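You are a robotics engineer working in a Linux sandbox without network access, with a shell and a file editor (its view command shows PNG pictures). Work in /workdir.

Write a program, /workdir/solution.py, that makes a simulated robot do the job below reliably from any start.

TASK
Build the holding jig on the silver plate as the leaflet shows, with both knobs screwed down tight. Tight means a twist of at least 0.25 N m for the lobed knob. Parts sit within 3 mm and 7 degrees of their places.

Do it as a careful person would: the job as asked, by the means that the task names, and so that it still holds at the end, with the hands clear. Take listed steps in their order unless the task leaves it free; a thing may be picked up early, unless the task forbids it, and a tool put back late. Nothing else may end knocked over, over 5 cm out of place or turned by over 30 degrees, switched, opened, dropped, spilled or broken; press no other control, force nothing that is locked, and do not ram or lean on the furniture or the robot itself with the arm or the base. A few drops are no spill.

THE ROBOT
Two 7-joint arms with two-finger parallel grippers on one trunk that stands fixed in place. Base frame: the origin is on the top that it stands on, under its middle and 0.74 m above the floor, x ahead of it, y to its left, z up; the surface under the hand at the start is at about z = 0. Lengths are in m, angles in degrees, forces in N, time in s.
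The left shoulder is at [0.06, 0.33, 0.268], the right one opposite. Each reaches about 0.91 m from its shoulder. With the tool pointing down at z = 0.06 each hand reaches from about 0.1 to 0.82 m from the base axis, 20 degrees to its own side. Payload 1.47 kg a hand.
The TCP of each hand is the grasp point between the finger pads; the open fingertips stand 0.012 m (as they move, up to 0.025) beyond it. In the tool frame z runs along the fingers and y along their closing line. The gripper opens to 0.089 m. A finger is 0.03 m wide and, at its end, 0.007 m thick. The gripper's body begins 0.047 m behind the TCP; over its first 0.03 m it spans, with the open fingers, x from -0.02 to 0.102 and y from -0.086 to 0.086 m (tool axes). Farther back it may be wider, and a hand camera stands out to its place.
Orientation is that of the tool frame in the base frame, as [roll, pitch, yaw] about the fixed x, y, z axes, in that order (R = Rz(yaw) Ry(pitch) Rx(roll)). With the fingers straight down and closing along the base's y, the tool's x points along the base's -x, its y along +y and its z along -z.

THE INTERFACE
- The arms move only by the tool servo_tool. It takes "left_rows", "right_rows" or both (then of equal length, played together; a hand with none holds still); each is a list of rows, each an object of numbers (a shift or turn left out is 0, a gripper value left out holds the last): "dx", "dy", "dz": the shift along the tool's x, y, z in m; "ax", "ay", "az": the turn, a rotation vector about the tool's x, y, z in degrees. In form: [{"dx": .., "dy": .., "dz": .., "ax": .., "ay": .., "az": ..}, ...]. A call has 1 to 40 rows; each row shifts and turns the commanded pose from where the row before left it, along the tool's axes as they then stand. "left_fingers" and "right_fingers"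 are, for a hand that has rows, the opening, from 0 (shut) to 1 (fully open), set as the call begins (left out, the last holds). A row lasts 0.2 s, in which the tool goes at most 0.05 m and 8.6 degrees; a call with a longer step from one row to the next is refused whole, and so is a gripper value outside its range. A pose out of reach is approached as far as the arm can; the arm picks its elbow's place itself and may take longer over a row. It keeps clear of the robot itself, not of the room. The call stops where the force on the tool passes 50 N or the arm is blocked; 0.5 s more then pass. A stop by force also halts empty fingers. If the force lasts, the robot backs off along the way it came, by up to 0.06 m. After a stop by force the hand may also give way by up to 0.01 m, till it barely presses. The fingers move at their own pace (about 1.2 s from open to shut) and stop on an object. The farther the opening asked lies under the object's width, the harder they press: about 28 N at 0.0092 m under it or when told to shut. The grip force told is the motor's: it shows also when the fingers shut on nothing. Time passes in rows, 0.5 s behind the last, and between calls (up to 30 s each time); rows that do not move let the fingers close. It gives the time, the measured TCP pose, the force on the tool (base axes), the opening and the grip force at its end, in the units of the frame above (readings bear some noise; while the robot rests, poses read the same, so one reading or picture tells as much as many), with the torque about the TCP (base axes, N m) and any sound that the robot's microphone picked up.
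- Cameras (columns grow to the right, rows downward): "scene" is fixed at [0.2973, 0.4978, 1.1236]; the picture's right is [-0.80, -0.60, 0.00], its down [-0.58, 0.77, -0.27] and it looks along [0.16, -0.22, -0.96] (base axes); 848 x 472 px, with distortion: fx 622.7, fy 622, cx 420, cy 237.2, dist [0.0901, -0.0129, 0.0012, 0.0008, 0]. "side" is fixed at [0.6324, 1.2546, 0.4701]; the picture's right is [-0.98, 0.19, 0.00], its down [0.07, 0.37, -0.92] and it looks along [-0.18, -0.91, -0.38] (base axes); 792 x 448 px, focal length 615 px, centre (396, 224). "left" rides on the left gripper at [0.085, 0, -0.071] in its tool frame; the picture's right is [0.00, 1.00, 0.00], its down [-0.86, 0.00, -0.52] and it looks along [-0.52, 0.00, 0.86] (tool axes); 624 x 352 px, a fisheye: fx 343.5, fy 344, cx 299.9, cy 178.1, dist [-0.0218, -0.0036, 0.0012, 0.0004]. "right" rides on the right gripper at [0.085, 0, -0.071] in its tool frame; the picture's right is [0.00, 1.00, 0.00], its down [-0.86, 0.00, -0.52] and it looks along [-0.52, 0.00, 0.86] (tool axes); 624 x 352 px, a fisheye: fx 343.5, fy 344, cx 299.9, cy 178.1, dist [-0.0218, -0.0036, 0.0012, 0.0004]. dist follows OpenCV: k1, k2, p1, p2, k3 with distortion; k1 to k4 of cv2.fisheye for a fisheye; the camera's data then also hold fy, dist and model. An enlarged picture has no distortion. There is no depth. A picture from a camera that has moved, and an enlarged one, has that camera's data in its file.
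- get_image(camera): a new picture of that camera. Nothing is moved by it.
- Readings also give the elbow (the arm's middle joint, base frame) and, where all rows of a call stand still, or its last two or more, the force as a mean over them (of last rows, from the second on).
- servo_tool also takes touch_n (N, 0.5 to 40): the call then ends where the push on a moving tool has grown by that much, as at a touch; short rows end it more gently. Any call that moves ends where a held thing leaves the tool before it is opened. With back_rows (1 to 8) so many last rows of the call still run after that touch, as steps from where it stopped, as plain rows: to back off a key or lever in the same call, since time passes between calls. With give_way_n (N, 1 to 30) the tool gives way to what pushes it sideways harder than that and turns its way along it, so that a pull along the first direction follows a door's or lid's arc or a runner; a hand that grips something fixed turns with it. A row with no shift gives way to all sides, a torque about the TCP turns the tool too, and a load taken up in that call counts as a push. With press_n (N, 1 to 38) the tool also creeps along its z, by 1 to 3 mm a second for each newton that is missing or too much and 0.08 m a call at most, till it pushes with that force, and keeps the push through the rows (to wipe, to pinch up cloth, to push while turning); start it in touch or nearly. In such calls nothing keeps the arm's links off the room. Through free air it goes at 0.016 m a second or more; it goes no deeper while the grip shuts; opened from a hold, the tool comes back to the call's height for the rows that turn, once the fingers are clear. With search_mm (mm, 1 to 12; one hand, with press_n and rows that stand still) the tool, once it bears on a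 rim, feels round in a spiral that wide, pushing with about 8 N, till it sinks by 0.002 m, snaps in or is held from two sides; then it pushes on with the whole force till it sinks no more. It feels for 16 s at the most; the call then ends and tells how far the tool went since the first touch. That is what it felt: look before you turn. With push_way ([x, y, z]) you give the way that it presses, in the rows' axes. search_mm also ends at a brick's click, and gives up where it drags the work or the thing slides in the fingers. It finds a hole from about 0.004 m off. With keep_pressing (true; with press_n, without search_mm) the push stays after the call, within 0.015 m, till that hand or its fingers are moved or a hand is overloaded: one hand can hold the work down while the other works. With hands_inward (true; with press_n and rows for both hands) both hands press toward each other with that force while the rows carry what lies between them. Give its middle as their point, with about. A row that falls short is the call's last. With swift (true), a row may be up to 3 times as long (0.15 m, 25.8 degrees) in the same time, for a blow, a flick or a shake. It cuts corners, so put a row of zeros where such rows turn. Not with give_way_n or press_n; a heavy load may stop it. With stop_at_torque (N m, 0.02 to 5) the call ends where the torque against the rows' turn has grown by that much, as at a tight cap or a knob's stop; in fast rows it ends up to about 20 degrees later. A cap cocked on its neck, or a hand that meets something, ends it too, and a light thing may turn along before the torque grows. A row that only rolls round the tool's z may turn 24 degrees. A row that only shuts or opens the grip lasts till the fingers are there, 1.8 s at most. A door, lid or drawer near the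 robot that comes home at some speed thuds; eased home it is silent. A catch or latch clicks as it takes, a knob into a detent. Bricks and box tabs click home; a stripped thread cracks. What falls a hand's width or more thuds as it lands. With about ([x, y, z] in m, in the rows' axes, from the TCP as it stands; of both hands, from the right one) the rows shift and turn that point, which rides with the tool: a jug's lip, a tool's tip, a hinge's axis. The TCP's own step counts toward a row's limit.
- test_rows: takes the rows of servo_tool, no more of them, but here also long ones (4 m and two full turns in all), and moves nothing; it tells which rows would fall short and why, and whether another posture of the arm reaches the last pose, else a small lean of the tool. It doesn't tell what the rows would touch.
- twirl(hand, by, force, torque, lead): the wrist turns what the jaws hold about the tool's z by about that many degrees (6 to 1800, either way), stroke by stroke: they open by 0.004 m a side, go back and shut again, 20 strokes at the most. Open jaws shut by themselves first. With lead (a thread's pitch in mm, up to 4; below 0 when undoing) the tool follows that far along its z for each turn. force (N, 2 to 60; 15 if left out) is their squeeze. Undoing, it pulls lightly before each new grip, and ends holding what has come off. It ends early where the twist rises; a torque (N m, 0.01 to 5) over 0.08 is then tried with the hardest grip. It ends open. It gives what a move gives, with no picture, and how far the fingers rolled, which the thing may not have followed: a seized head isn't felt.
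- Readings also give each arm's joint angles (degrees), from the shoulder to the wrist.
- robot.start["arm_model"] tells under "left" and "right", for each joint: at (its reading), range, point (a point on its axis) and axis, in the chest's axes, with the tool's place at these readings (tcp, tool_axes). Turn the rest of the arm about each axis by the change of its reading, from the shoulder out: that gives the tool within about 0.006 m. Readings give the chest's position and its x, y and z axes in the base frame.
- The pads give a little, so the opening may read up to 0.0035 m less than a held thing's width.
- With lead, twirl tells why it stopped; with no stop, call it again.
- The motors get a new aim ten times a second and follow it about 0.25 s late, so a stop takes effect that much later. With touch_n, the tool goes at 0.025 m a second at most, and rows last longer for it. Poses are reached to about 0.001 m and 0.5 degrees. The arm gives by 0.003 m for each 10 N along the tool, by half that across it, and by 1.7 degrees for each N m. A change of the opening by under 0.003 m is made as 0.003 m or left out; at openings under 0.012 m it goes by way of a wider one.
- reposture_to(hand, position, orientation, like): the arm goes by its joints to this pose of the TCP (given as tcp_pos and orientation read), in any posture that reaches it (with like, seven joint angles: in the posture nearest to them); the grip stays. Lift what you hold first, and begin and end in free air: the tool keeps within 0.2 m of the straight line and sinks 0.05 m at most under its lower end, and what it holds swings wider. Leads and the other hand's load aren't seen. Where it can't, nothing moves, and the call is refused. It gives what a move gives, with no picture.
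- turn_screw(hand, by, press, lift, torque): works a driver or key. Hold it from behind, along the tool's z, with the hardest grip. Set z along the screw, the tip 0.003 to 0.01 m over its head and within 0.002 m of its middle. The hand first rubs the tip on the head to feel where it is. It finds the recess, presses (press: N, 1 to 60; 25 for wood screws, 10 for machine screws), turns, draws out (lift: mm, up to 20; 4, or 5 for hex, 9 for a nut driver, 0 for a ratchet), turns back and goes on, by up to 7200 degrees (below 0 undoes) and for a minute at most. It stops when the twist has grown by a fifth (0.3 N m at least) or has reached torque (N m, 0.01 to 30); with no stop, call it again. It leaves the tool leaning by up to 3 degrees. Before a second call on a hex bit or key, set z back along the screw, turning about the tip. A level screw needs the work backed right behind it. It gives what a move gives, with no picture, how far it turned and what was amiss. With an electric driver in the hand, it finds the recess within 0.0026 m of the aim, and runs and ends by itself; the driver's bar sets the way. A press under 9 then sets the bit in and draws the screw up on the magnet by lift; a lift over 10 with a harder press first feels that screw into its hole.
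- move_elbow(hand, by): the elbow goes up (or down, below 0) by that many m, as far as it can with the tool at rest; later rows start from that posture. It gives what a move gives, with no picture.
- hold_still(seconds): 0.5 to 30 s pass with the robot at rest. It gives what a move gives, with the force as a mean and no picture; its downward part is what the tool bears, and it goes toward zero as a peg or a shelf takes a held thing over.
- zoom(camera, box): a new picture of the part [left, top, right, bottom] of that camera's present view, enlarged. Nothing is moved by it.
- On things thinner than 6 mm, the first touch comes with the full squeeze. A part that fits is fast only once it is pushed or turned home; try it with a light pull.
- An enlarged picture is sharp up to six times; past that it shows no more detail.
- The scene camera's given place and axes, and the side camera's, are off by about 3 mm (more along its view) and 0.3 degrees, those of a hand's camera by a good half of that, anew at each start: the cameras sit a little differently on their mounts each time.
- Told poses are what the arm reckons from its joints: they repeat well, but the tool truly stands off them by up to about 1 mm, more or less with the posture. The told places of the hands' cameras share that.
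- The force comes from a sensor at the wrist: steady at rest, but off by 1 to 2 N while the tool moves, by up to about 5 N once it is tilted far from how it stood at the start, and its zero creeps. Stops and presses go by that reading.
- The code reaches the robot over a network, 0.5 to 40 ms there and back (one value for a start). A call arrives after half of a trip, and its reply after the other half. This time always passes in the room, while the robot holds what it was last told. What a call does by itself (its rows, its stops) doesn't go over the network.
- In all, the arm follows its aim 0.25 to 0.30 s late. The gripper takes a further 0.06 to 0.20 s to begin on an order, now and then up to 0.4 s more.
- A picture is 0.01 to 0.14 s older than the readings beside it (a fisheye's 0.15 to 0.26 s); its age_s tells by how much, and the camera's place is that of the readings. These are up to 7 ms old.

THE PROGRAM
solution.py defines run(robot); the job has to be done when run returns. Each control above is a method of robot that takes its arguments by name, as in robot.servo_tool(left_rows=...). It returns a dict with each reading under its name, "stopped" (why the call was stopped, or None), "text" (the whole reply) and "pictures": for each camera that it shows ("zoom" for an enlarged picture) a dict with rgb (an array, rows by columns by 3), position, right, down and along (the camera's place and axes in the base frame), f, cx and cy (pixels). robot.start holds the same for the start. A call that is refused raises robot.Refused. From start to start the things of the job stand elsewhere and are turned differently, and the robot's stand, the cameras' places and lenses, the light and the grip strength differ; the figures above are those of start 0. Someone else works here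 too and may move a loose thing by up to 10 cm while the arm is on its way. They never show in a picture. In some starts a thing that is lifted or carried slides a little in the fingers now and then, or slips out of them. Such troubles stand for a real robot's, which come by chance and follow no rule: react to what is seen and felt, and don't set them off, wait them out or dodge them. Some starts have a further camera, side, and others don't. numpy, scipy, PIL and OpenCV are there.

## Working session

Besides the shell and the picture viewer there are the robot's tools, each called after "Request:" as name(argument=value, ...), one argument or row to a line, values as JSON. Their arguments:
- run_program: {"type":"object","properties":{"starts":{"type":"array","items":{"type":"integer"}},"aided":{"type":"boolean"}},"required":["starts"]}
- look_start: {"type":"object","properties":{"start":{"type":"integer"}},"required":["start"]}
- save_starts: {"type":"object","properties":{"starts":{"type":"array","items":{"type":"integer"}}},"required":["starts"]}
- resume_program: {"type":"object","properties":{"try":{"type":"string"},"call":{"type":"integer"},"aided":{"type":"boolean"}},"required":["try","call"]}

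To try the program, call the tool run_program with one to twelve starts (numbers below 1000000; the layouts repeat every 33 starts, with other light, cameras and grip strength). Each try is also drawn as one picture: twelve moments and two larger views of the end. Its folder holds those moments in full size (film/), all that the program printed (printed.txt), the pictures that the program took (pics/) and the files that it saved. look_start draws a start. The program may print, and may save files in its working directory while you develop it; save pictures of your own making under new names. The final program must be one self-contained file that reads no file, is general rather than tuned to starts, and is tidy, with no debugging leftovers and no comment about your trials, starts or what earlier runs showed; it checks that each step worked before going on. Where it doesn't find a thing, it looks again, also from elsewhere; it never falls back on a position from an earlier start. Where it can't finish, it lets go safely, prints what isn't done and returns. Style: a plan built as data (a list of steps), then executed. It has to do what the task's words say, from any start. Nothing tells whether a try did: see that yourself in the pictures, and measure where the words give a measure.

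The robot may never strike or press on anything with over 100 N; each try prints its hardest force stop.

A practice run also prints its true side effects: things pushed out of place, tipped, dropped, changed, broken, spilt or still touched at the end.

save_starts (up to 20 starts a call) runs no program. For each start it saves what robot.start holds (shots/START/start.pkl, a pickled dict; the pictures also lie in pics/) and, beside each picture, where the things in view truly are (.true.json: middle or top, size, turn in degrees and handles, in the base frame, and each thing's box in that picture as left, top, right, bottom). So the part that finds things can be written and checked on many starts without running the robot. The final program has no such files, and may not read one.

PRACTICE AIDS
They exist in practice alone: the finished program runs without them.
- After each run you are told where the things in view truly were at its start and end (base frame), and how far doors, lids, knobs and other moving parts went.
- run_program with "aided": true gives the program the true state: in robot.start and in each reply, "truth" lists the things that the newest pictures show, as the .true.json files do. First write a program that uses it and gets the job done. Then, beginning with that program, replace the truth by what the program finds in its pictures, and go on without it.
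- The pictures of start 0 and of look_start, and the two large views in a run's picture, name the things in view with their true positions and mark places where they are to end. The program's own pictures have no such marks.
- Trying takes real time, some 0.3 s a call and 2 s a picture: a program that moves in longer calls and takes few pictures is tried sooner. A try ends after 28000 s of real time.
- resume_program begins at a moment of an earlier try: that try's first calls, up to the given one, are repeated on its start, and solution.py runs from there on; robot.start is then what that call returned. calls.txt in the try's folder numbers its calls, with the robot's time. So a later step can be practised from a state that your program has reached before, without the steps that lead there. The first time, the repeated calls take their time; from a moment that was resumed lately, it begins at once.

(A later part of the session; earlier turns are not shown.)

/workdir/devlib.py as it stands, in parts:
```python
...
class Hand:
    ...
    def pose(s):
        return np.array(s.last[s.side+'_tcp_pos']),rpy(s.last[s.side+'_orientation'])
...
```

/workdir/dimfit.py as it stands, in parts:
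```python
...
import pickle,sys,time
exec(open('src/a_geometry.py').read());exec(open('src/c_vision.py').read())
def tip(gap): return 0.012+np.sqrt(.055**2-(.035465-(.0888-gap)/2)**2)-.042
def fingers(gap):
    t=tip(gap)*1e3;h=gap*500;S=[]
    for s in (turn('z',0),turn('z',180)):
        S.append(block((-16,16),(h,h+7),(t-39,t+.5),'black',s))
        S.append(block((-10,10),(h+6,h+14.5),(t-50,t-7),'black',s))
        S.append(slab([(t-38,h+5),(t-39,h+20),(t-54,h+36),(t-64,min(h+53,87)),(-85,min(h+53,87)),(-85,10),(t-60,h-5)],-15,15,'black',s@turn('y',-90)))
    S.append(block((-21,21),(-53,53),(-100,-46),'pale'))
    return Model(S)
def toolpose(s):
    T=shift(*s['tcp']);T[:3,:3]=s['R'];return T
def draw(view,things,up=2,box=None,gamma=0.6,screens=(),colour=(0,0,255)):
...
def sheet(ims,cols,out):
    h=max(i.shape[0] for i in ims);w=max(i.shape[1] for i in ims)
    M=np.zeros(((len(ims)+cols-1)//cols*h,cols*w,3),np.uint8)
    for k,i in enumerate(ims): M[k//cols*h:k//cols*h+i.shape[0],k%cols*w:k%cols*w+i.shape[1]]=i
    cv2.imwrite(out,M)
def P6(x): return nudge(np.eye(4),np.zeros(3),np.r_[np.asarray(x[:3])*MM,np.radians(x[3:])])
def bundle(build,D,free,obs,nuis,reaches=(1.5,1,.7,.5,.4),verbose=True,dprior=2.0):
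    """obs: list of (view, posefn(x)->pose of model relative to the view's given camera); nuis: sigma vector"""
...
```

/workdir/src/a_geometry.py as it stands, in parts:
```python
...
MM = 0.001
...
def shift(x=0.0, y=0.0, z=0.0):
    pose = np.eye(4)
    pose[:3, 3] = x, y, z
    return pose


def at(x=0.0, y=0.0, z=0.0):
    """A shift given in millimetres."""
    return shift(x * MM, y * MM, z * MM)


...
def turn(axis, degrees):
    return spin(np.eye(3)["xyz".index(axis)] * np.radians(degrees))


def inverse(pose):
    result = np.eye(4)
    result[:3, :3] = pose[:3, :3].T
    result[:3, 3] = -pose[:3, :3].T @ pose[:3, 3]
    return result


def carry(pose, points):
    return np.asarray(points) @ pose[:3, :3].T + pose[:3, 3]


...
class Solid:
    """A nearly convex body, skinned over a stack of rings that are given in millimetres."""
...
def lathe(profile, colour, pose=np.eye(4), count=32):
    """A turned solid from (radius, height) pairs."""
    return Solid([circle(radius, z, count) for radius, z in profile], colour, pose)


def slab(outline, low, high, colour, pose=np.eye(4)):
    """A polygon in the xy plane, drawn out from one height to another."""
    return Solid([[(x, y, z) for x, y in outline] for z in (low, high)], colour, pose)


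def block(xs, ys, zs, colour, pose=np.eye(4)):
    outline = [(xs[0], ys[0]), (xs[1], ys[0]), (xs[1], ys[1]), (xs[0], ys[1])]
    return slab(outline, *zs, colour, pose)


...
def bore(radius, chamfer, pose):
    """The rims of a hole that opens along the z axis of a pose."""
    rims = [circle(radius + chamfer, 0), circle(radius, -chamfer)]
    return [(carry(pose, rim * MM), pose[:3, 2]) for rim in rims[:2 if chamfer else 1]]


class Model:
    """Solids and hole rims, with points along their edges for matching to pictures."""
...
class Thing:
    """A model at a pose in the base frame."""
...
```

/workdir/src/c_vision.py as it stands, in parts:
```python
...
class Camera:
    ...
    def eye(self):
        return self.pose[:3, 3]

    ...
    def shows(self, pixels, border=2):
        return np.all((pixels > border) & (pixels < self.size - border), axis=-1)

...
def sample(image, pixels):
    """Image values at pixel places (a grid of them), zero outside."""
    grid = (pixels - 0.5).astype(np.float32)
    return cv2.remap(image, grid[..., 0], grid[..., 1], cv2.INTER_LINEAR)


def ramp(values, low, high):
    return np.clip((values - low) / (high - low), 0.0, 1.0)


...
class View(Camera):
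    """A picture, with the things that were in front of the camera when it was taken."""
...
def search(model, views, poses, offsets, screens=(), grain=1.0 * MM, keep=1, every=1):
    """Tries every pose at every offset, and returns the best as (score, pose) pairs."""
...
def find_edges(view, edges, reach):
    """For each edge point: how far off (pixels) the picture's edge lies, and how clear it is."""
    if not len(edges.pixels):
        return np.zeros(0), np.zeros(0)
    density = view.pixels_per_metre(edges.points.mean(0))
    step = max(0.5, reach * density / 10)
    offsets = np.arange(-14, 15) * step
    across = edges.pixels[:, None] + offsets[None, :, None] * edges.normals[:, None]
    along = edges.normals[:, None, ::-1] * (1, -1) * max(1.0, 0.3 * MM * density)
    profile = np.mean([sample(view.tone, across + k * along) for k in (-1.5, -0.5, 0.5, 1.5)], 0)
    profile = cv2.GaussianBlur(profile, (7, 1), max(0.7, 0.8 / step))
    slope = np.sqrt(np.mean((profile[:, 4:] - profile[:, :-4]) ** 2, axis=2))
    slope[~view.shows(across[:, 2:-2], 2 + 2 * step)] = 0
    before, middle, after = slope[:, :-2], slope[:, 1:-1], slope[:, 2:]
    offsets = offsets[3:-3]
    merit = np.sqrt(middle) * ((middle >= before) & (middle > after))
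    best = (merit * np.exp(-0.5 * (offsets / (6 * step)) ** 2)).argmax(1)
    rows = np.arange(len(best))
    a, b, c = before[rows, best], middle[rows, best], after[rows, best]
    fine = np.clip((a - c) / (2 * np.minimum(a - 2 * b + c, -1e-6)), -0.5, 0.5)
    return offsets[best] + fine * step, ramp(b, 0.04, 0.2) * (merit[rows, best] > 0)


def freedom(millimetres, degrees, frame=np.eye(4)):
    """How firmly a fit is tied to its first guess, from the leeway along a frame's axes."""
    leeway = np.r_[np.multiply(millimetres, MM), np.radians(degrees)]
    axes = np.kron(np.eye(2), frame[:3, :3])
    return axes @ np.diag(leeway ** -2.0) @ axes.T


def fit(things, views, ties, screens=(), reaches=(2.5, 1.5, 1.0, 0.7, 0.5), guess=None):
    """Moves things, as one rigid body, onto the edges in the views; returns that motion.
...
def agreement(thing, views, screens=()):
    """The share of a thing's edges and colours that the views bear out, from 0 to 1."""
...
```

View /workdir/v/a.png

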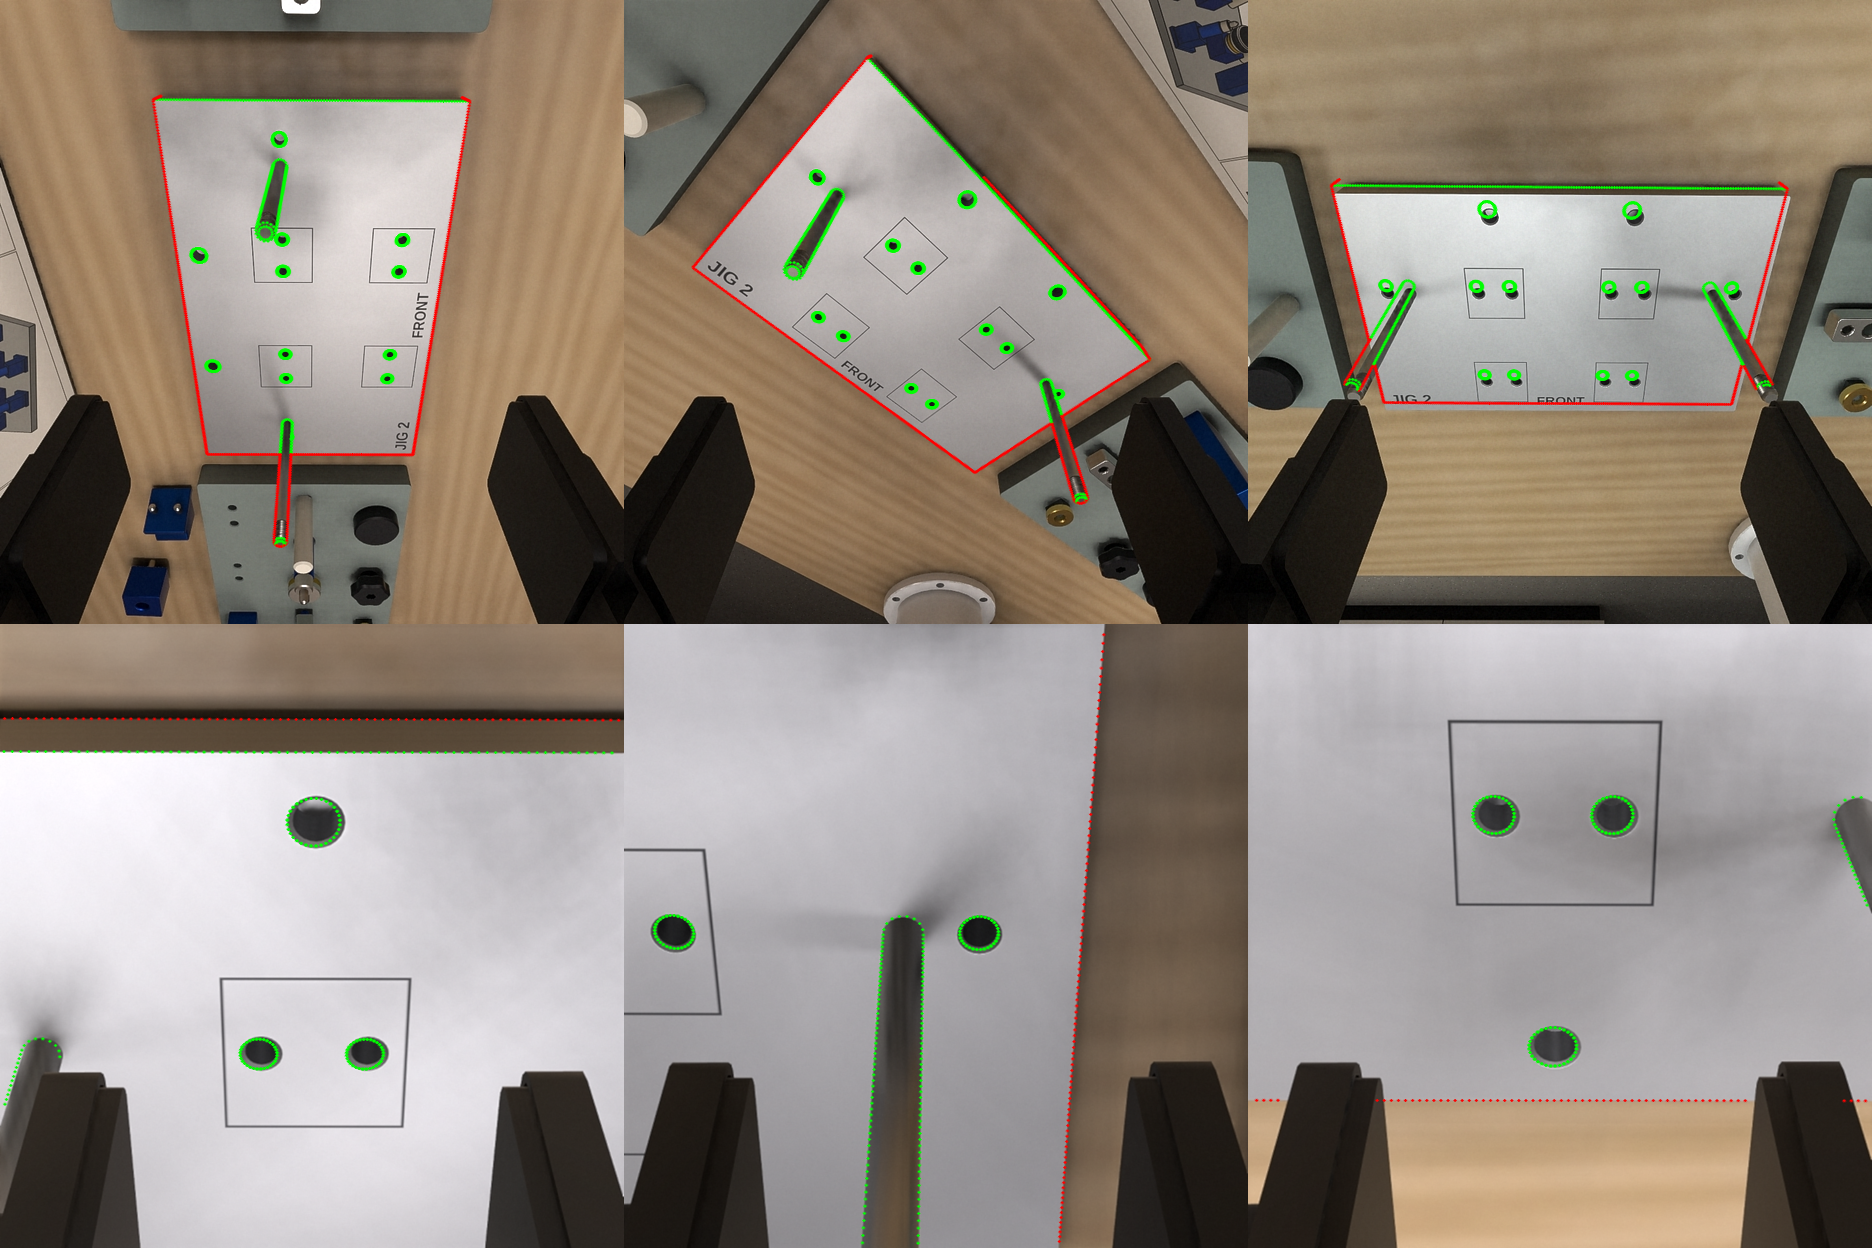

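```bash
cd /workdir; python3 - <<'E'
s=open('src/c_vision.py').read()
old=s[s.index("    profile = np.mean([sample(view.tone"):s.index("def freedom")]
new='''    profile = np.mean([sample(view.rgb, across + k * along) for k in (-1.5, -0.5, 0.5, 1.5)], 0)
    profile = cv2.GaussianBlur(profile, (7, 1), max(0.7, 0.8 / step))
    change = profile[:, 4:] - profile[:, :-4]
    slope = np.linalg.norm(change, axis=2)
    contrast = np.sqrt(np.mean((change / (profile[:, 2:-2] + 0.2 * view.level)) ** 2, axis=2))
    contrast *= view.shows(across[:, 2:-2], 2 + 2 * step)
    before, middle, after = slope[:, :-2], slope[:, 1:-1], slope[:, 2:]
    contrast = contrast[:, 1:-1] * ((middle >= before) & (middle > after))
    offsets = offsets[3:-3]
    best = (np.sqrt(contrast) * np.exp(-0.5 * (offsets / (6 * step)) ** 2)).argmax(1)
    rows = np.arange(len(best))
    a, b, c = before[rows, best], middle[rows, best], after[rows, best]
    fine = np.clip((a - c) / (2 * np.minimum(a - 2 * b + c, -1e-6)), -0.5, 0.5)
    return offsets[best] + fine * step, ramp(contrast[rows, best], 0.04, 0.2)


'''
s=s.replace(old,new)
open('src/c_vision.py','w').write(s)
E
cat > parts_cal.py <<'E'
exec(open('dimfit.py').read())
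def rod(r,z0,z1,c0,c1,colour,pose=np.eye(4),count=32):
    p=([(r-c0,z0),(r,z0+c0)] if c0 else [(r,z0)])+([(r,z1-c1),(r-c1,z1)] if c1 else [(r,z1)])
    return lathe(p,colour,pose,count)
def post(d): return Model([rod(d['r'],0,d['h'],0,d['c'],'pale'),rod(d['rp'],-d['p'],0,d['cp'],0,'metal')])
def pins(d,xs): return [rod(d['rp'],-d['p'],0,d['cp'],0,'metal',at(x),16) for x in xs]
def riser(d): return Model([block((-d['a'],d['a']),(-d['a'],d['a']),(0,d['h']),'blue')]+pins(d,(-11,11)),bore(d['rb'],d['cb'],at(z=d['h'])))
def cell(d):
    r,c=d['r'],d['c']
    return Model([rod(r,0,d['b0'],c,0,'metal'),rod(r,d['b0'],d['b1'],0,0,'metal'),rod(r,d['b1'],d['h'],0,c,'metal'),rod(d['rb'],d['h'],d['hb'],0,d['cb'],'metal'),rod(d['rp'],-d['p'],0,d['cp'],0,'metal')])
def pad(d): return Model([rod(d['r'],0,d['h'],d['c'],d['c'],'black')],bore(d['rb'],d['cb'],turn('x',180)))
def probe(d): return Model([rod(d['r'],0,d['h'],d['c'],0,'blue'),rod(d['r2'],d['h'],d['h2'],0,d['c2'],'metal'),rod(d['r3'],d['h2'],d['h3'],0,d['c3'],'metal')])
def tower(d): return Model([block((d['x0'],d['x1']),(-d['b'],d['b']),(0,d['h']),'blue')]+pins(d,(-15,))+[rod(d['rt'],d['h'],d['ht'],0,1,'metal',at(d['xt']),16)],bore(d['rb'],d['cb'],at(z=d['h']))+bore(d['rb'],d['cb'],turn('x',180)))
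def arm(d): return Model([block((d['x0'],d['x1']),(-d['b'],d['b']),(0,d['h']),'metal'),rod(d['rb'],-d['p'],0,d['cp'],0,'blue',at(d['xb']))],bore(d['r1'],d['c'],at(z=d['h']))+bore(d['r2'],d['c'],at(-15,0,d['h']))+bore(d['r1'],d['c'],turn('x',180))+bore(d['r2'],d['c'],at(-15)@turn('x',180)))
def washer(d): return Model([rod(d['r'],0,d['h'],d['c'],d['c'],'metal')],bore(d['rb'],d['cb'],at(z=d['h']))+bore(d['rb'],d['cb'],turn('x',180)))
def knob(d):
    a=np.arange(48)*np.pi/24
    ring=lambda z,c:np.c_[(d['r']-c+d['w']*np.cos(6*a)+d['w2']*np.cos(12*a))[:,None]*np.c_[np.cos(a),np.sin(a)],np.full(48,z)]
    return Model([Solid([ring(d['z0'],d['c']),ring(d['z0']+d['c'],0),ring(d['h']-d['c'],0),ring(d['h'],d['c'])],'black'),rod(d['rh'],0,d['z0'],d['ch'],0,'black')])
def holder(d):
    T=at(0,d['y0'],d['z0'])@turn('x',-20)
    s,c=np.sin(np.radians(20)),np.cos(np.radians(20))
    fy,fz=d['y0']-d['t']*c,d['z0']+d['t']*s
    return Model([block((-d['a'],d['a']),(d['ya'],d['yb']),(0,d['hb']),'blue'),block((-d['w'],d['w']),(-d['t'],d['t']),(0,d['h']),'blue',T),
       slab([(d['hb'],d['wy0']),(d['hb'],d['y0']+d['t']*c),(d['wz'],d['wy0'])],-d['ww'],d['ww'],'blue',turn('y',-90))]+pins(d,(-11,11)),bore(d['rb'],d['cb'],T@at(z=d['h'])))
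DS=dict(post=dict(r=7.5,h=62.5,c=1.5,rp=4,p=11,cp=1.3),riser=dict(a=18,h=30,rp=3,p=11,cp=1.3,rb=6.5,cb=1.5),
 cell=dict(r=15.8,c=1.5,b0=5,b1=10,h=15,rb=5,hb=22,cb=1.5,rp=6,p=9,cp=1.5),pad=dict(r=19.8,h=13,c=1,rb=5.5,cb=1),
 probe=dict(r=9,h=53.5,c=1.7,r2=8,h2=64.5,c2=1,r3=4,h3=74,c3=2),tower=dict(x0=-25,x1=11,b=15,h=73,rp=3,p=11,cp=1.3,rt=2.5,ht=81,xt=-15,rb=4.5,cb=1.5),
 arm=dict(x0=-22.5,x1=46.5,b=9,h=12,rb=5,p=6,cp=1,xb=40,r1=4.5,r2=3,c=1),washer=dict(r=10.7,h=6,c=.7,rb=4.5,cb=1),
 knob=dict(r=17.3,w=1.6,w2=0,z0=8,h=21.5,c=1.5,rh=8.75,ch=.5),
 holder=dict(y0=-5.1,z0=12.1,t=14,a=18,ya=-20,yb=18,hb=7,w=15,h=27,wy0=-17,wz=16,ww=14,rp=3,p=11,cp=1.3,rb=9.5,cb=1.7))
S5=pickle.load(open('runs/005_start12/shots.pkl','rb'));S6=pickle.load(open('runs/006_start17/shots.pkl','rb'))
def cube(r,s): 
    g=np.arange(-r,r+.1,s)*MM;return np.array(list(product(g,g,g)))
import os
POSES=pickle.load(open('poses.pkl','rb')) if os.path.exists('poses.pkl') else {}
def shots_of(name):
    out=[]
    for tag,S in(('a',S5),('b',S6)):
        for s in S:
            n,_,kind=s['name'].partition('_')
            if n!=name or (tag=='a' and n in('holder','cell','knob') and kind!='pre' and not(n=='knob' and kind=='hand')): continue
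            out.append((tag+s['name'],kind,s))
    return out
if __name__=='__main__':
  ims=[]
  for name in sys.argv[1:]:
    build=globals()[name];M=build(DS[name]);obs=[];nuis=[];sh=shots_of(name)
    for key,kind,s in sh:
        T=toolpose(s);gap=s.get('gap') or [o for _,k,o in sh if k=='hand'][-1 if key[0]=='b' else 0]['gap']
        v=View(s,screens=[Thing(fingers(gap),T)] if 'side' not in kind else [Thing(fingers(gap+.002),T)])
        if key not in POSES:
            if kind=='pre':
                foot=dict(post=22,riser=11,cell=9,pad=22,probe=4,tower=22,arm=29,washer=29,knob=22,holder=22)[name]
                c=M.centre;P=[shift(T[0,3],T[1,3],foot*MM)@turn('z',y)@shift(-c[0],-c[1]) for y in np.arange(0,360,5 if name in('riser','tower','arm','knob','holder') else 400)+.01]
                g=np.arange(-25,25.1,.7)*MM;off=np.array([(x,y,0) for x in g for y in g])
            else:
                top=M.corners[:,2].max();c=M.centre
                P=[T@turn('y',180+p)@turn('z',y)@shift(-c[0],-c[1],-max(top-.035,c[2])) for y in ((0,90,180,270) if name in('riser','tower','arm','holder') else np.arange(0,60,5) if name=='knob' else (0,)) for p in ((-25,0,25) if name=='arm' else (-6,-3,0,3,6))]
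                g=np.arange(-24,24.1,1)*MM;off=np.array([(x,0,z) for x in g for z in g])@T[:3,:3].T
                if 'side' in kind: off=np.array([(x,z,0) for x in g for z in g])@v.pose[:3,:3].T
            t0=time.time();sc,p=search(M,[v],P,off)[0];t1=time.time()
            t=Thing(M,p);t.pose=fit([t],[v],freedom([3,3,1.5],[4,4,4],v.pose) if kind!='pre' else freedom([3,3,.5],[.3,.3,4]))@p
            print(key,round(sc,2),round(agreement(t,[v]),2),round(t1-t0,2));POSES[key]=t.pose
        a=len(nuis);nuis+=[3,3,1.5 if 'side' in kind else 1,3,3,3] if kind!='pre' else [3,3,1,.3,.3,3]
        F=v.pose.copy() if kind!='pre' else np.eye(4);F[:3,3]=carry(POSES[key],M.centre)
        obs.append((v,lambda x,a=a,F=F,p=POSES[key]:F@P6(x[a:a+6])@inverse(F)@p))
    print(name,end=': ');D,x=bundle(build,DS[name],list(DS[name]),obs,nuis,dprior=1.)
    M=build(D);ims+=[draw(v,[Thing(M,fn(x))],370) for v,fn in obs]
  pickle.dump(POSES,open('poses.pkl','wb'))
  sheet(ims,5,'v/a.png')
E
time python3 parts_cal.py post riser cell pad probe
```

```text
apost_pre 0.37 0.34 0.02
apost_hand 0.31 0.36 0.02
apost_side0 0.36 0.41 0.03
apost_side2 0.53 0.61 0.03
post: r=7.43(0.08) h=62.45(0.88) c=1.49(0.16) rp=4.42(0.15) p=10.74(0.36) cp=1.43(0.30) rms 0.064
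ariser_pre 0.67 0.58 0.32
ariser_hand 0.48 0.52 0.04
ariser_side0 0.45 0.52 0.07
ariser_side2 0.71 0.73 0.1
riser: a=17.65(0.06) h=29.87(0.29) rp=2.92(0.12) p=10.73(0.51) cp=1.33(0.33) rb=6.55(0.11) cb=1.41(0.12) rms 0.055
acell_pre 0.4 0.66 0.01
bcell_hand 0.32 0.43 0.03
bcell_side0 0.44 0.83 0.04
bcell_side1 0.0 0.22 0.02
bcell_side2 0.46 0.55 0.04
cell: r=15.83(0.05) c=1.05(0.06) b0=5.08(0.09) b1=10.07(0.09) h=15.11(0.10) rb=4.97(0.08) hb=22.01(0.14) cb=1.53(0.14) rp=6.01(0.08) p=9.02(0.14) cp=1.52(0.19) rms 0.061
apad_pre 0.74 0.82 0.01
apad_hand 0.47 0.66 0.02
apad_side0 0.67 0.69 0.03
apad_side2 0.52 0.5 0.03
pad: r=19.84(0.09) h=12.83(0.09) c=0.01(0.05) rb=5.36(0.12) cb=1.52(0.18) rms 0.059
aprobe_pre 0.48 0.59 0.02
aprobe_hand 0.52 0.41 0.02
aprobe_side0 0.68 0.69 0.06
aprobe_side2 0.67 0.76 0.03
probe: r=8.95(0.04) h=53.35(0.38) c=1.27(0.18) r2=7.85(0.08) h2=64.64(0.35) c2=0.93(0.12) r3=3.92(0.13) h3=73.93(0.75) c3=2.05(0.75) rms 0.069
real	0m5.282s
user	0m6.600s
sys	0m0.191s
```

View /workdir/v/a.png

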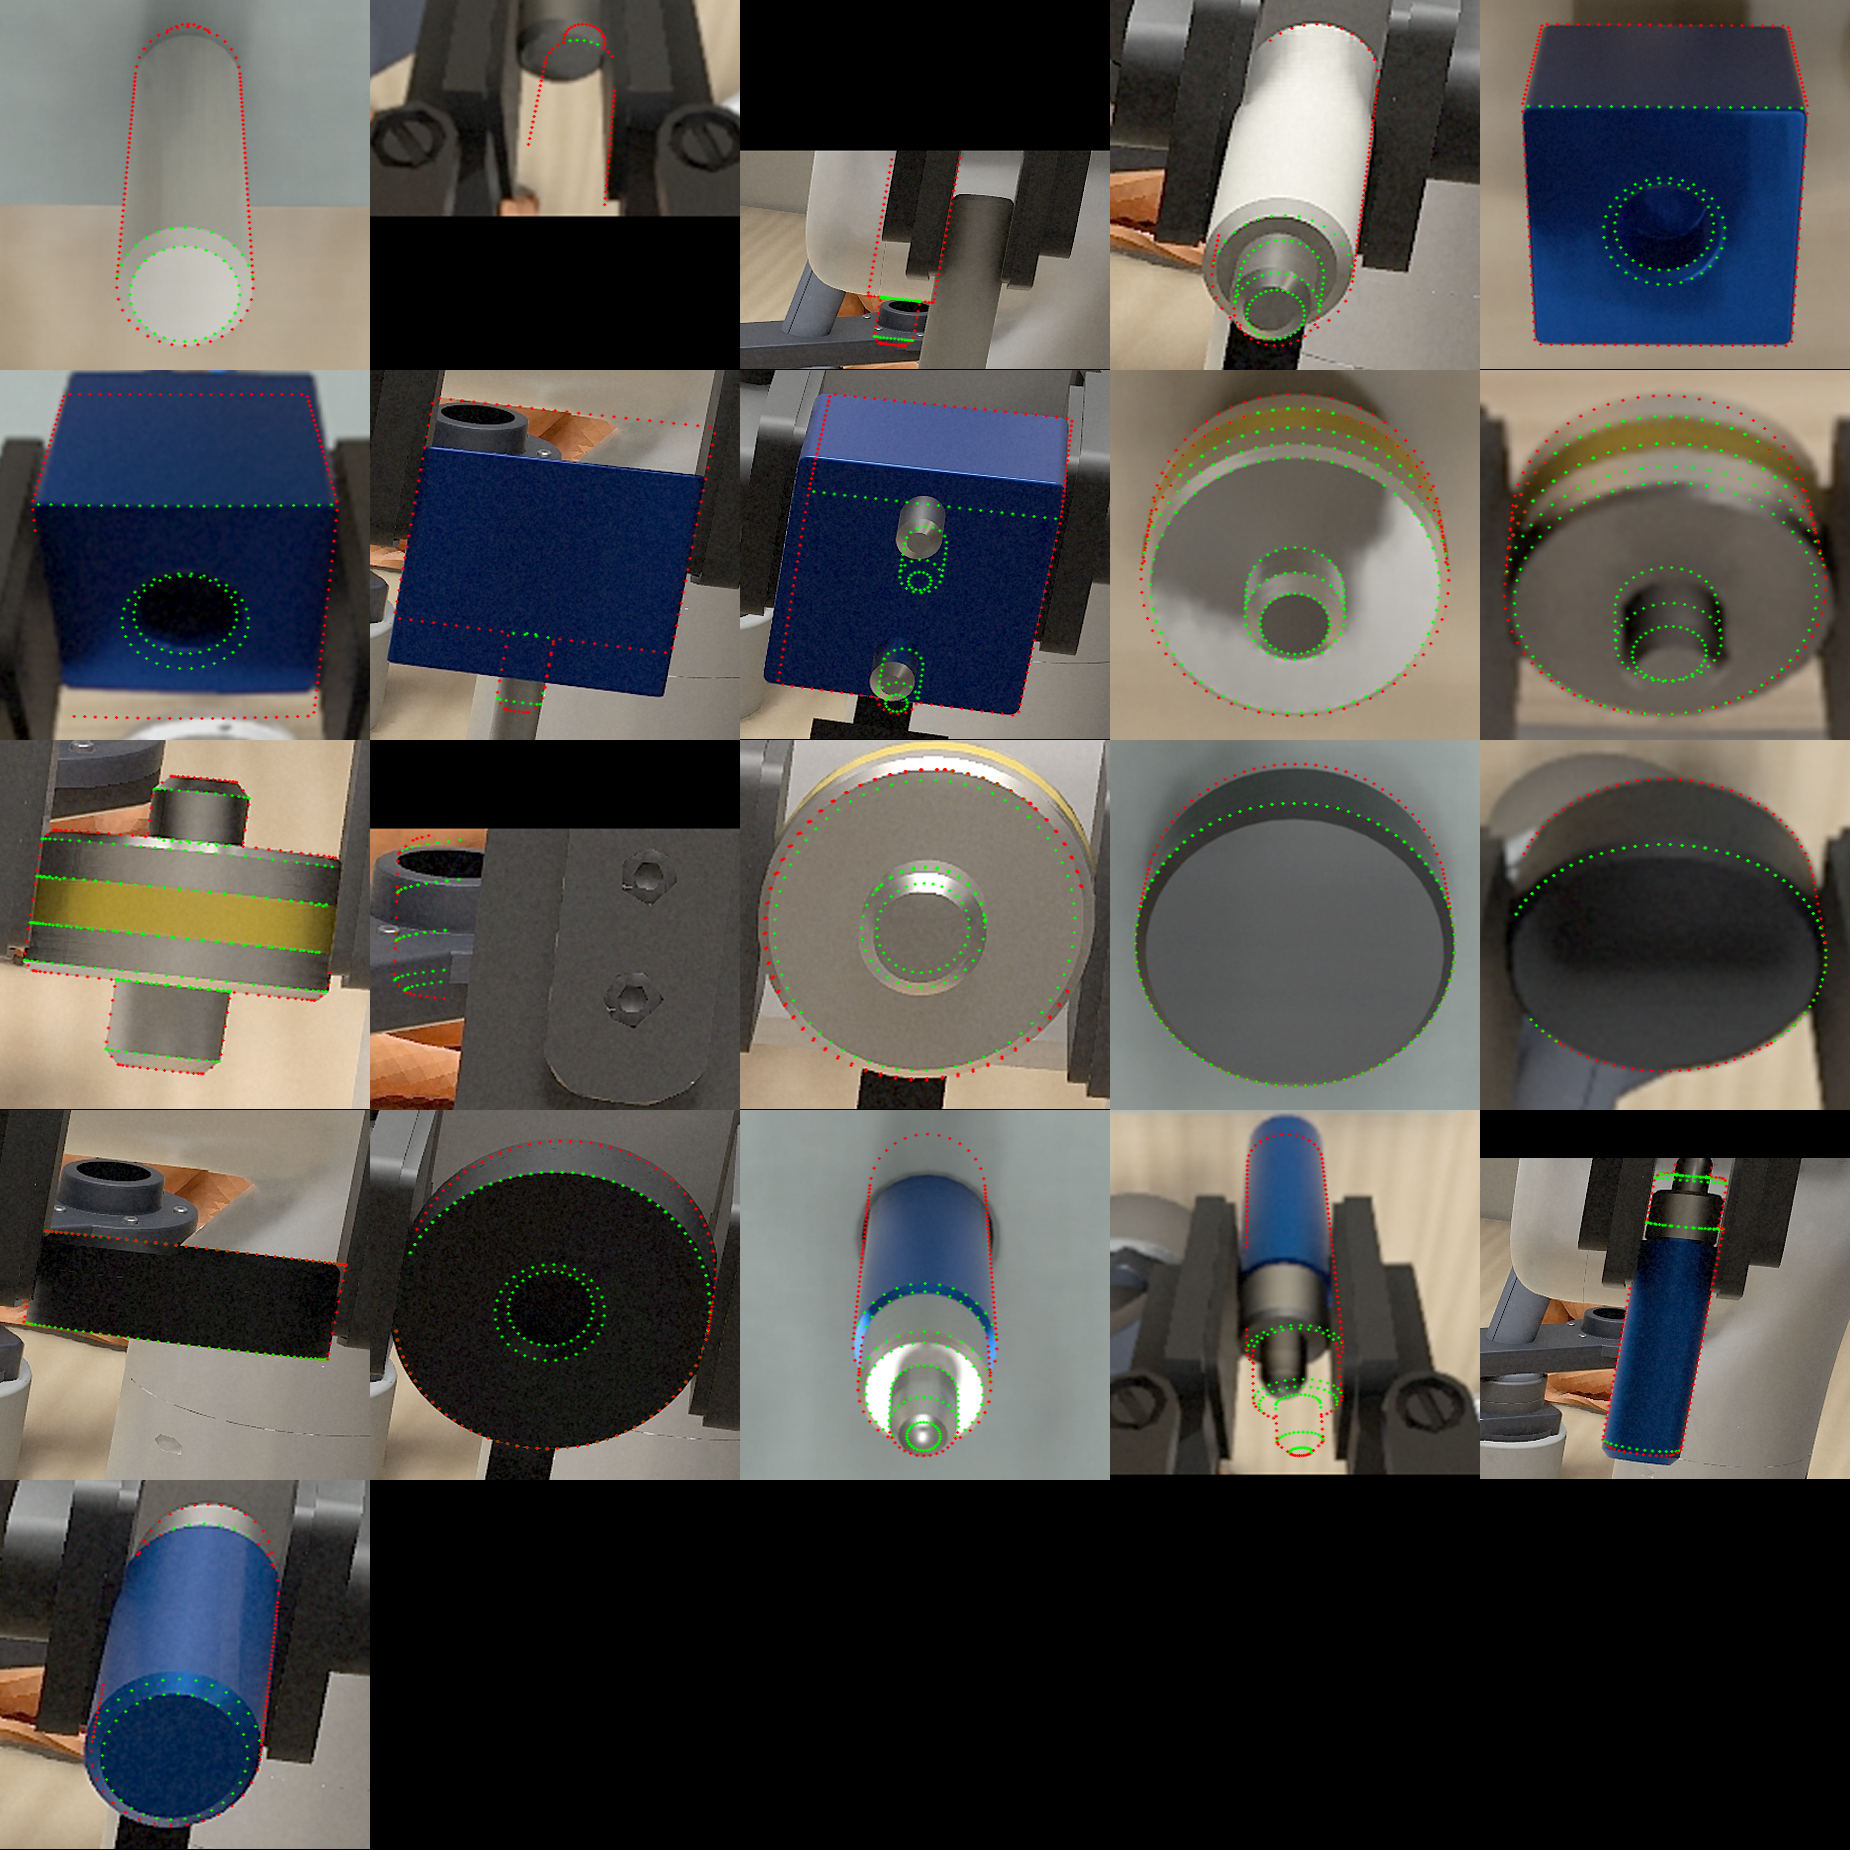

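```bash
cd /workdir; python3 - <<'E'
s=open('parts_cal.py').read()
old=s[s.index("                top=M.corners"):s.index("            t0=time.time();sc,p")]
new='''                top=M.corners[:,2].max();c=M.centre
                ys=(0,90,180,270) if name in('riser','tower','arm','holder') else np.arange(0,60,10) if name=='knob' else (0,)
                P=[T@at(z=z)@turn('y',180+p)@turn('z',y)@shift(-c[0],-c[1],-top) for y in ys for p in ((-25,0,25) if name=='arm' else (-3,0,3)) for z in (np.arange(-24,26,4) if kind=='hand' else (0,))]
                g=np.arange(-30,30.1,.7)*MM;off=np.array([(x,y,z) for x in g[np.abs(g)<(.03 if name=='arm' else .008)] for z in (-.002,-.001,0,.001,.002) for y in (-.001,0,.001)])@T[:3,:3].T
                if 'side' in kind: off=np.array([(x,z,0) for x in g for z in g])@v.pose[:3,:3].T
'''
s=s.replace(old,new)
s=s.replace("if n!=name or","if kind=='side1' and n!='holder': continue\n            if n!=name or")
s=s.replace("screens=[Thing(fingers(gap),T)] if 'side' not in kind else [Thing(fingers(gap+.002),T)])","screens=[Thing(fingers(gap),T)] if 'side' not in kind else [Thing(fingers(gap+.014),T)])\n        if kind=='pre' and name in('post','probe','tower','holder'): v.screens.append(Thing(Model([block((-99,99),(-99,99),(0,22),'pale')],spacing=.05),shift(T[0,3],T[1,3])))")
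s=s.replace("[rod(d['r'],0,d['h'],0,d['c'],'pale')","[rod(d['r'],0,d['h'],d['c'],d['c'],'pale')").replace("pad=dict(r=19.8,h=13,c=1,","pad=dict(r=19.8,h=13,c0=.1,c=1.5,").replace("rod(d['r'],0,d['h'],d['c'],d['c'],'black')]","rod(d['r'],0,d['h'],0,d['c'],'black')]")
s=s.replace("370)","300)").replace("sheet(ims,5","sheet(ims,6")
open('parts_cal.py','w').write(s)
E
rm poses.pkl; python3 parts_cal.py post riser cell pad probe | grep -v '^[ab][a-z]*_'
```

```text
post: r=7.51(0.03) h=61.96(0.22) c=1.52(0.08) rp=4.01(0.07) p=11.51(0.19) cp=1.51(0.15) rms 0.053
riser: a=17.82(0.05) h=29.72(0.11) rp=3.06(0.05) p=11.10(0.26) cp=1.52(0.15) rb=6.41(0.10) cb=1.00(0.13) rms 0.055
cell: r=15.92(0.06) c=1.11(0.06) b0=5.11(0.09) b1=10.11(0.09) h=15.17(0.10) rb=4.98(0.08) hb=22.08(0.14) cb=1.54(0.13) rp=6.04(0.07) p=9.04(0.13) cp=1.48(0.17) rms 0.062
pad: r=20.09(0.07) h=12.88(0.09) c0=0.10(1.00) c=1.49(0.08) rb=5.43(0.12) cb=1.47(0.18) rms 0.047
probe: r=8.90(0.04) h=52.93(0.22) c=1.83(0.10) r2=7.85(0.06) h2=63.90(0.21) c2=0.92(0.10) r3=3.96(0.07) h3=73.61(0.40) c3=2.40(0.31) rms 0.058
```

View /workdir/v/a.png

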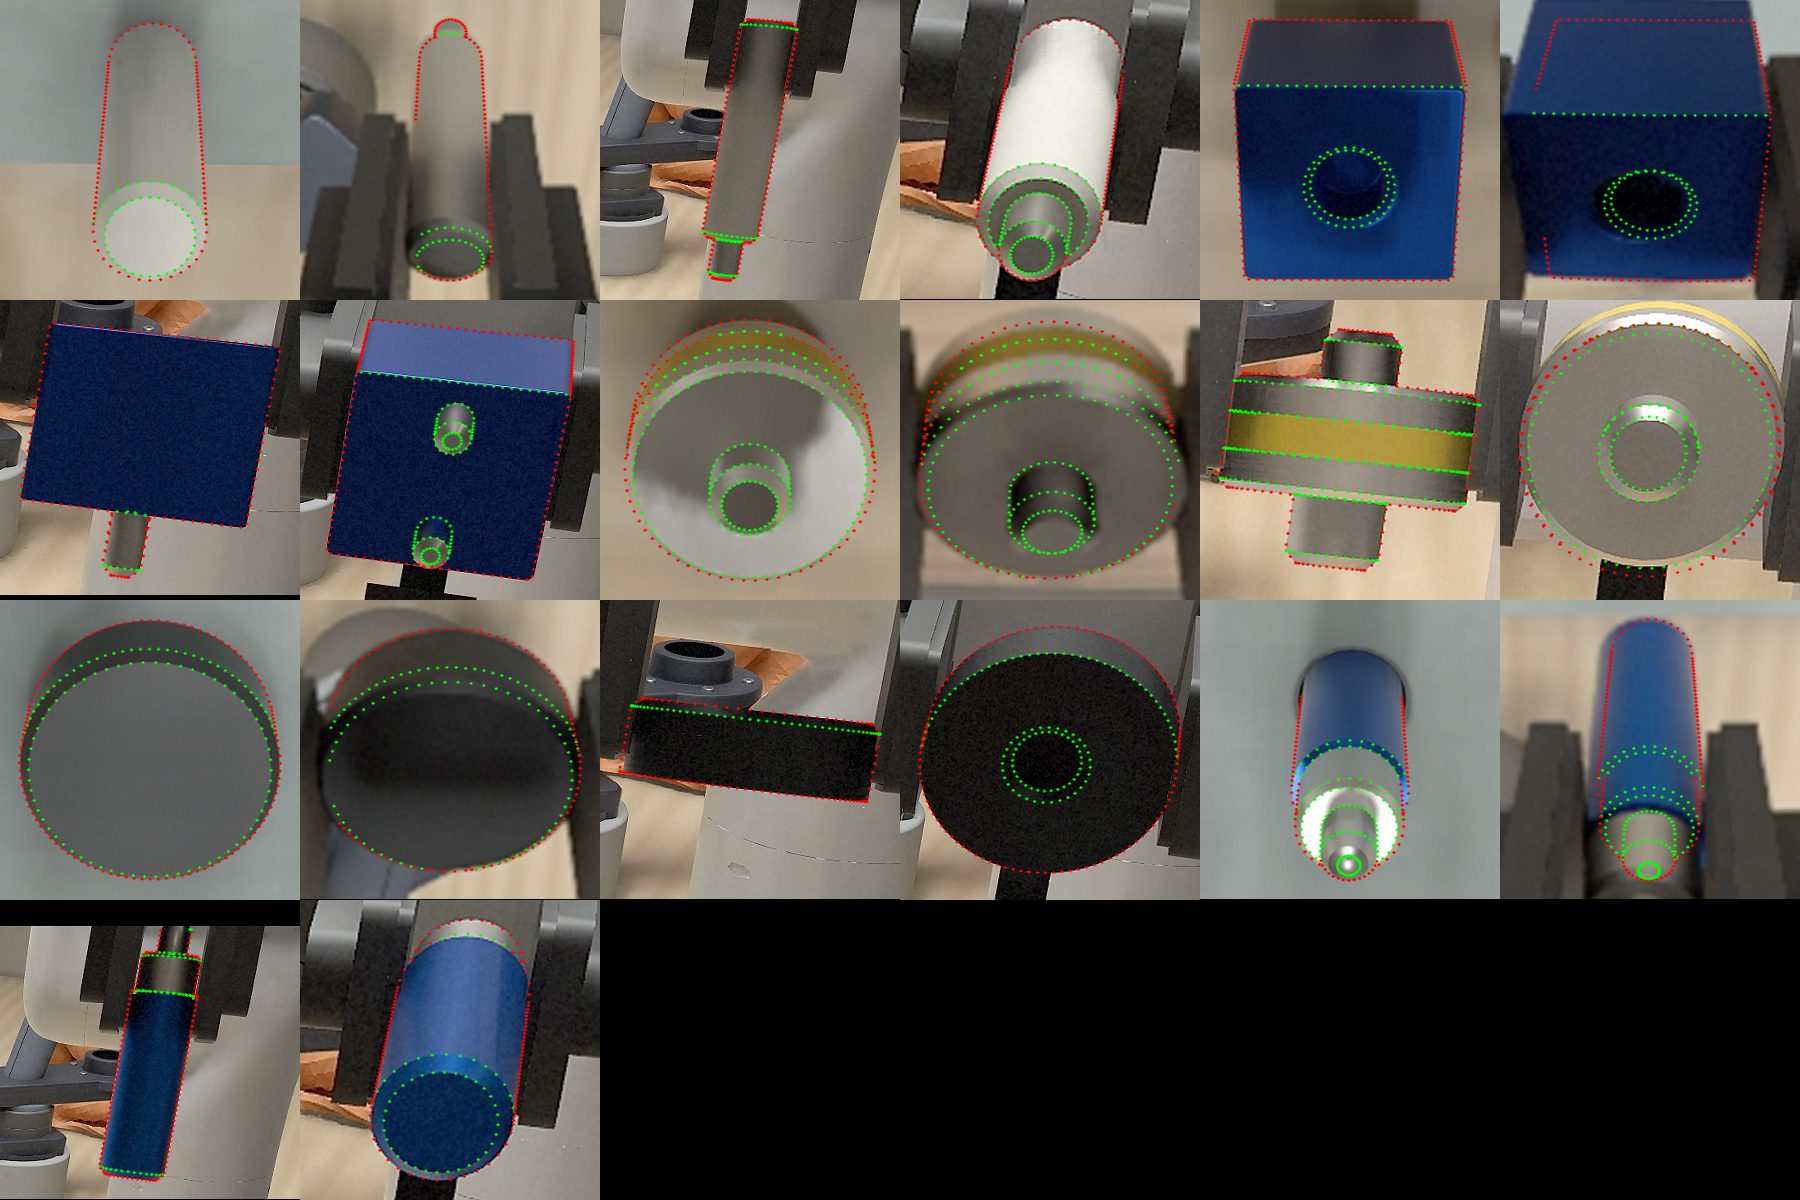

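```bash
cd /workdir; cat > t.py <<'E'
exec(open('parts_cal.py').read().split("if __name__")[0])
for name in ['post','riser','pad','probe','cell']:
    for key,kind,s in shots_of(name):
        if kind=='pre': continue
        G=inverse(toolpose(s))@POSES[key];print(key,(G[:3,3]*1e3).round(1),G[:3,2].round(2),s.get('gap'))
s=[s for k,_,s in shots_of('riser') if k=='ariser_hand'][0]
v=View(s);print((inverse(toolpose(s))@v.pose).round(4),v.level,v.focal,v.middle)
M=riser(DS['riser']);T=toolpose(s)
ims=[draw(v,[Thing(M,T@at(0,0,z)@turn('y',180))],600,(150,130,450,352)) for z in (33,36,39)]
sheet(ims,3,'v/a.png')
E
python3 t.py; grep -n "items\|tip(" runs/005_start12/solution.py | tail -8
```

```text
apost_hand [-3.1 -2.3 75.6] [-0.08  0.01 -1.  ] 0.0147
apost_side0 [ 1.8 -2.  68.3] [-0.05  0.   -1.  ] None
apost_side2 [ 2.  -1.8 65. ] [ 0. -0. -1.] None
ariser_hand [-8.5  0.  43.2] [ 0.08 -0.03 -1.  ] 0.036
ariser_side0 [-1.9 -1.5 40.7] [-0.01 -0.01 -1.  ] None
ariser_side2 [ 4.2 -1.6 34.7] [-0.   -0.01 -1.  ] None
apad_hand [-2.4 -1.8 30.2] [ 0.12  0.01 -0.99] 0.0396
apad_side0 [-2.7 -1.9 27.3] [ 0.  0. -1.] None
apad_side2 [ 5.4 -2.  17.5] [-0.03 -0.   -1.  ] None
aprobe_hand [-13.5  -1.5  91.6] [ 0.11  0.   -0.99] 0.018
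aprobe_side0 [ 3.6 -2.  67.2] [-0.06  0.01 -1.  ] None
aprobe_side2 [-1.9 -2.2 73.3] [ 0.01 -0.   -1.  ] None
bcell_hand [-8.9  0.4 32. ] [ 0.1   0.01 -1.  ] 0.0316
bcell_side0 [-0.6  2.1 27.5] [-0.01  0.02 -1.  ] None
bcell_side2 [ 1.8  1.6 22.7] [ 0.11 -0.03 -0.99] None
[[-1.200e-03 -8.563e-01 -5.165e-01  8.490e-02]
 [ 1.000e+00 -1.600e-03  3.000e-04 -3.000e-04]
 [-1.100e-03 -5.165e-01  8.563e-01 -7.050e-02]
 [ 0.000e+00  0.000e+00  0.000e+00  1.000e+00]] 139.0 [343.5 344. ] [299.9 178.1]
25:        return [{k:float(v) for k,v in r.items()} for r in out]
106:def tip(gap): return 0.012+np.sqrt(.055**2-(.035465-(.0888-gap)/2)**2)-.042
116:    items=[('tower',O+Rt@[-.0778,.0665,0],yaw,0.030,0.083),('post',*near('stop post'),0.015,0.064),('probe',*near('touch probe'),0.018,0.045),
122:    for k,(n,c,h,w,zt) in enumerate(items):
125:        R=down(h);p=c+[0,0,zt+tip(w)]
```

View /workdir/v/a.png

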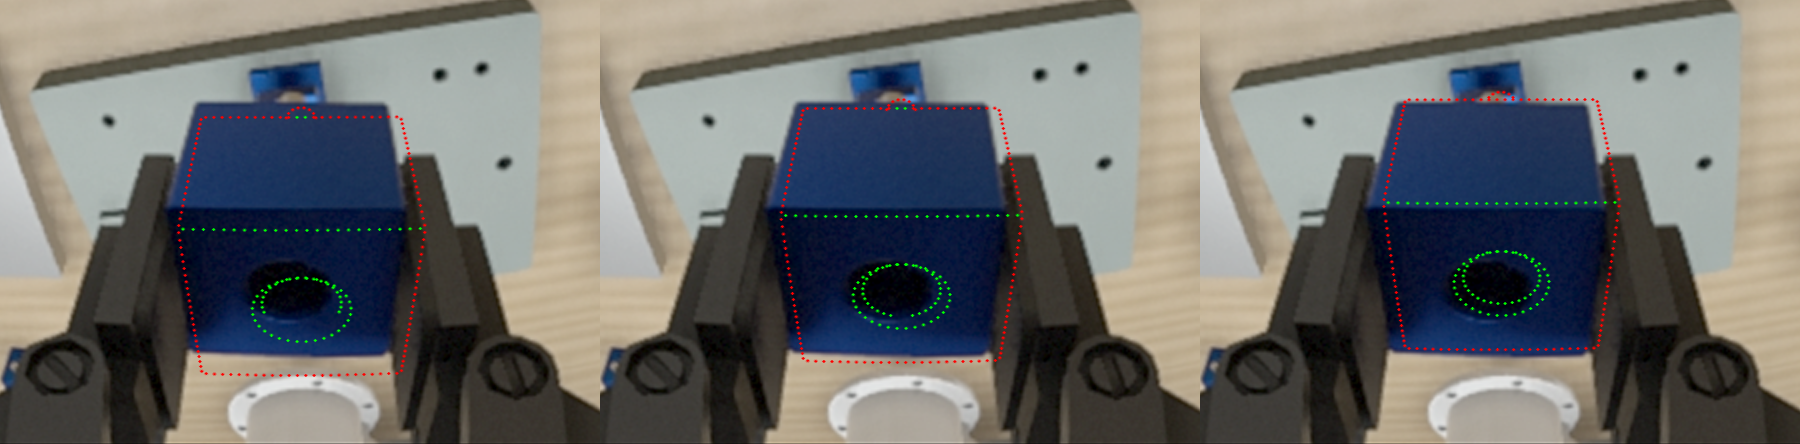

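```bash
cd /workdir; python3 - <<'E'
s=open('parts_cal.py').read()
s=s.replace("(.03 if name=='arm' else .008)] for z in (-.002,-.001,0,.001,.002) for y in (-.001,0,.001)]","(.03 if name in('arm','tower') else .008 if name=='holder' else .003)] for z in (-.002,-.001,0,.001,.002) for y in ((-.0025,-.002,-.0015) if key[0]=='a' else (-.001,0,.001))]")
s=s.replace("else [Thing(fingers(gap+.014),T)])","else [Thing(fingers(gap+.014),T)])\n        if kind=='hand' and key[0]=='a': v.screens[0].pose=T@at(y=-2)")
open('parts_cal.py','w').write(s)
E
rm poses.pkl; python3 parts_cal.py post riser cell pad probe | grep -v '^[ab][a-z]*_';  python3 parts_cal.py tower arm washer knob holder | grep -v '^[ab][a-z]*_'
```

```text
post: r=7.51(0.03) h=61.97(0.22) c=1.52(0.08) rp=4.01(0.07) p=11.51(0.19) cp=1.51(0.15) rms 0.053
riser: a=17.86(0.05) h=29.76(0.10) rp=3.07(0.05) p=11.10(0.26) cp=1.52(0.15) rb=6.36(0.10) cb=0.87(0.12) rms 0.055
cell: r=16.00(0.06) c=1.13(0.06) b0=5.11(0.09) b1=10.12(0.09) h=15.20(0.10) rb=4.98(0.08) hb=22.10(0.14) cb=1.54(0.13) rp=6.03(0.07) p=9.02(0.13) cp=1.47(0.16) rms 0.058
pad: r=20.08(0.07) h=12.89(0.08) c0=0.10(1.00) c=1.48(0.07) rb=5.42(0.12) cb=1.47(0.18) rms 0.044
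probe: r=8.90(0.03) h=52.93(0.21) c=1.84(0.10) r2=7.87(0.06) h2=63.94(0.21) c2=0.90(0.11) r3=3.98(0.07) h3=73.82(0.52) c3=1.71(0.47) rms 0.059
tower: x0=-24.19(0.15) x1=11.76(0.11) b=14.93(0.04) h=71.76(0.19) rp=2.99(0.08) p=11.27(0.40) cp=1.47(0.20) rt=2.48(0.08) ht=80.55(0.42) xt=-15.07(0.29) rb=4.58(0.07) cb=1.73(0.11) rms 0.049
arm: x0=-22.92(0.14) x1=47.93(0.22) b=8.77(0.04) h=11.82(0.15) rb=5.04(0.10) p=5.96(0.24) cp=1.12(0.19) xb=39.71(0.21) r1=4.79(0.08) r2=3.26(0.11) c=0.61(0.10) rms 0.072
washer: r=11.34(0.07) h=5.43(0.11) c=0.01(0.07) rb=4.37(0.08) cb=0.71(0.12) rms 0.061
knob: r=17.23(0.14) w=1.29(0.07) w2=-0.01(0.07) z0=8.11(0.76) h=21.47(0.69) c=1.80(0.14) rh=8.75(1.00) ch=0.50(1.00) rms 0.066
holder: y0=-5.14(0.13) z0=12.06(0.10) t=13.87(0.05) a=17.92(0.06) ya=-20.19(0.13) yb=17.87(0.12) hb=6.73(0.08) w=14.79(0.05) h=26.19(0.12) wy0=-18.13(0.15) wz=16.75(0.23) ww=14.14(0.51) rp=3.09(0.05) p=10.82(0.16) cp=1.51(0.16) rb=9.45(0.11) cb=1.69(0.13) rms 0.056
```

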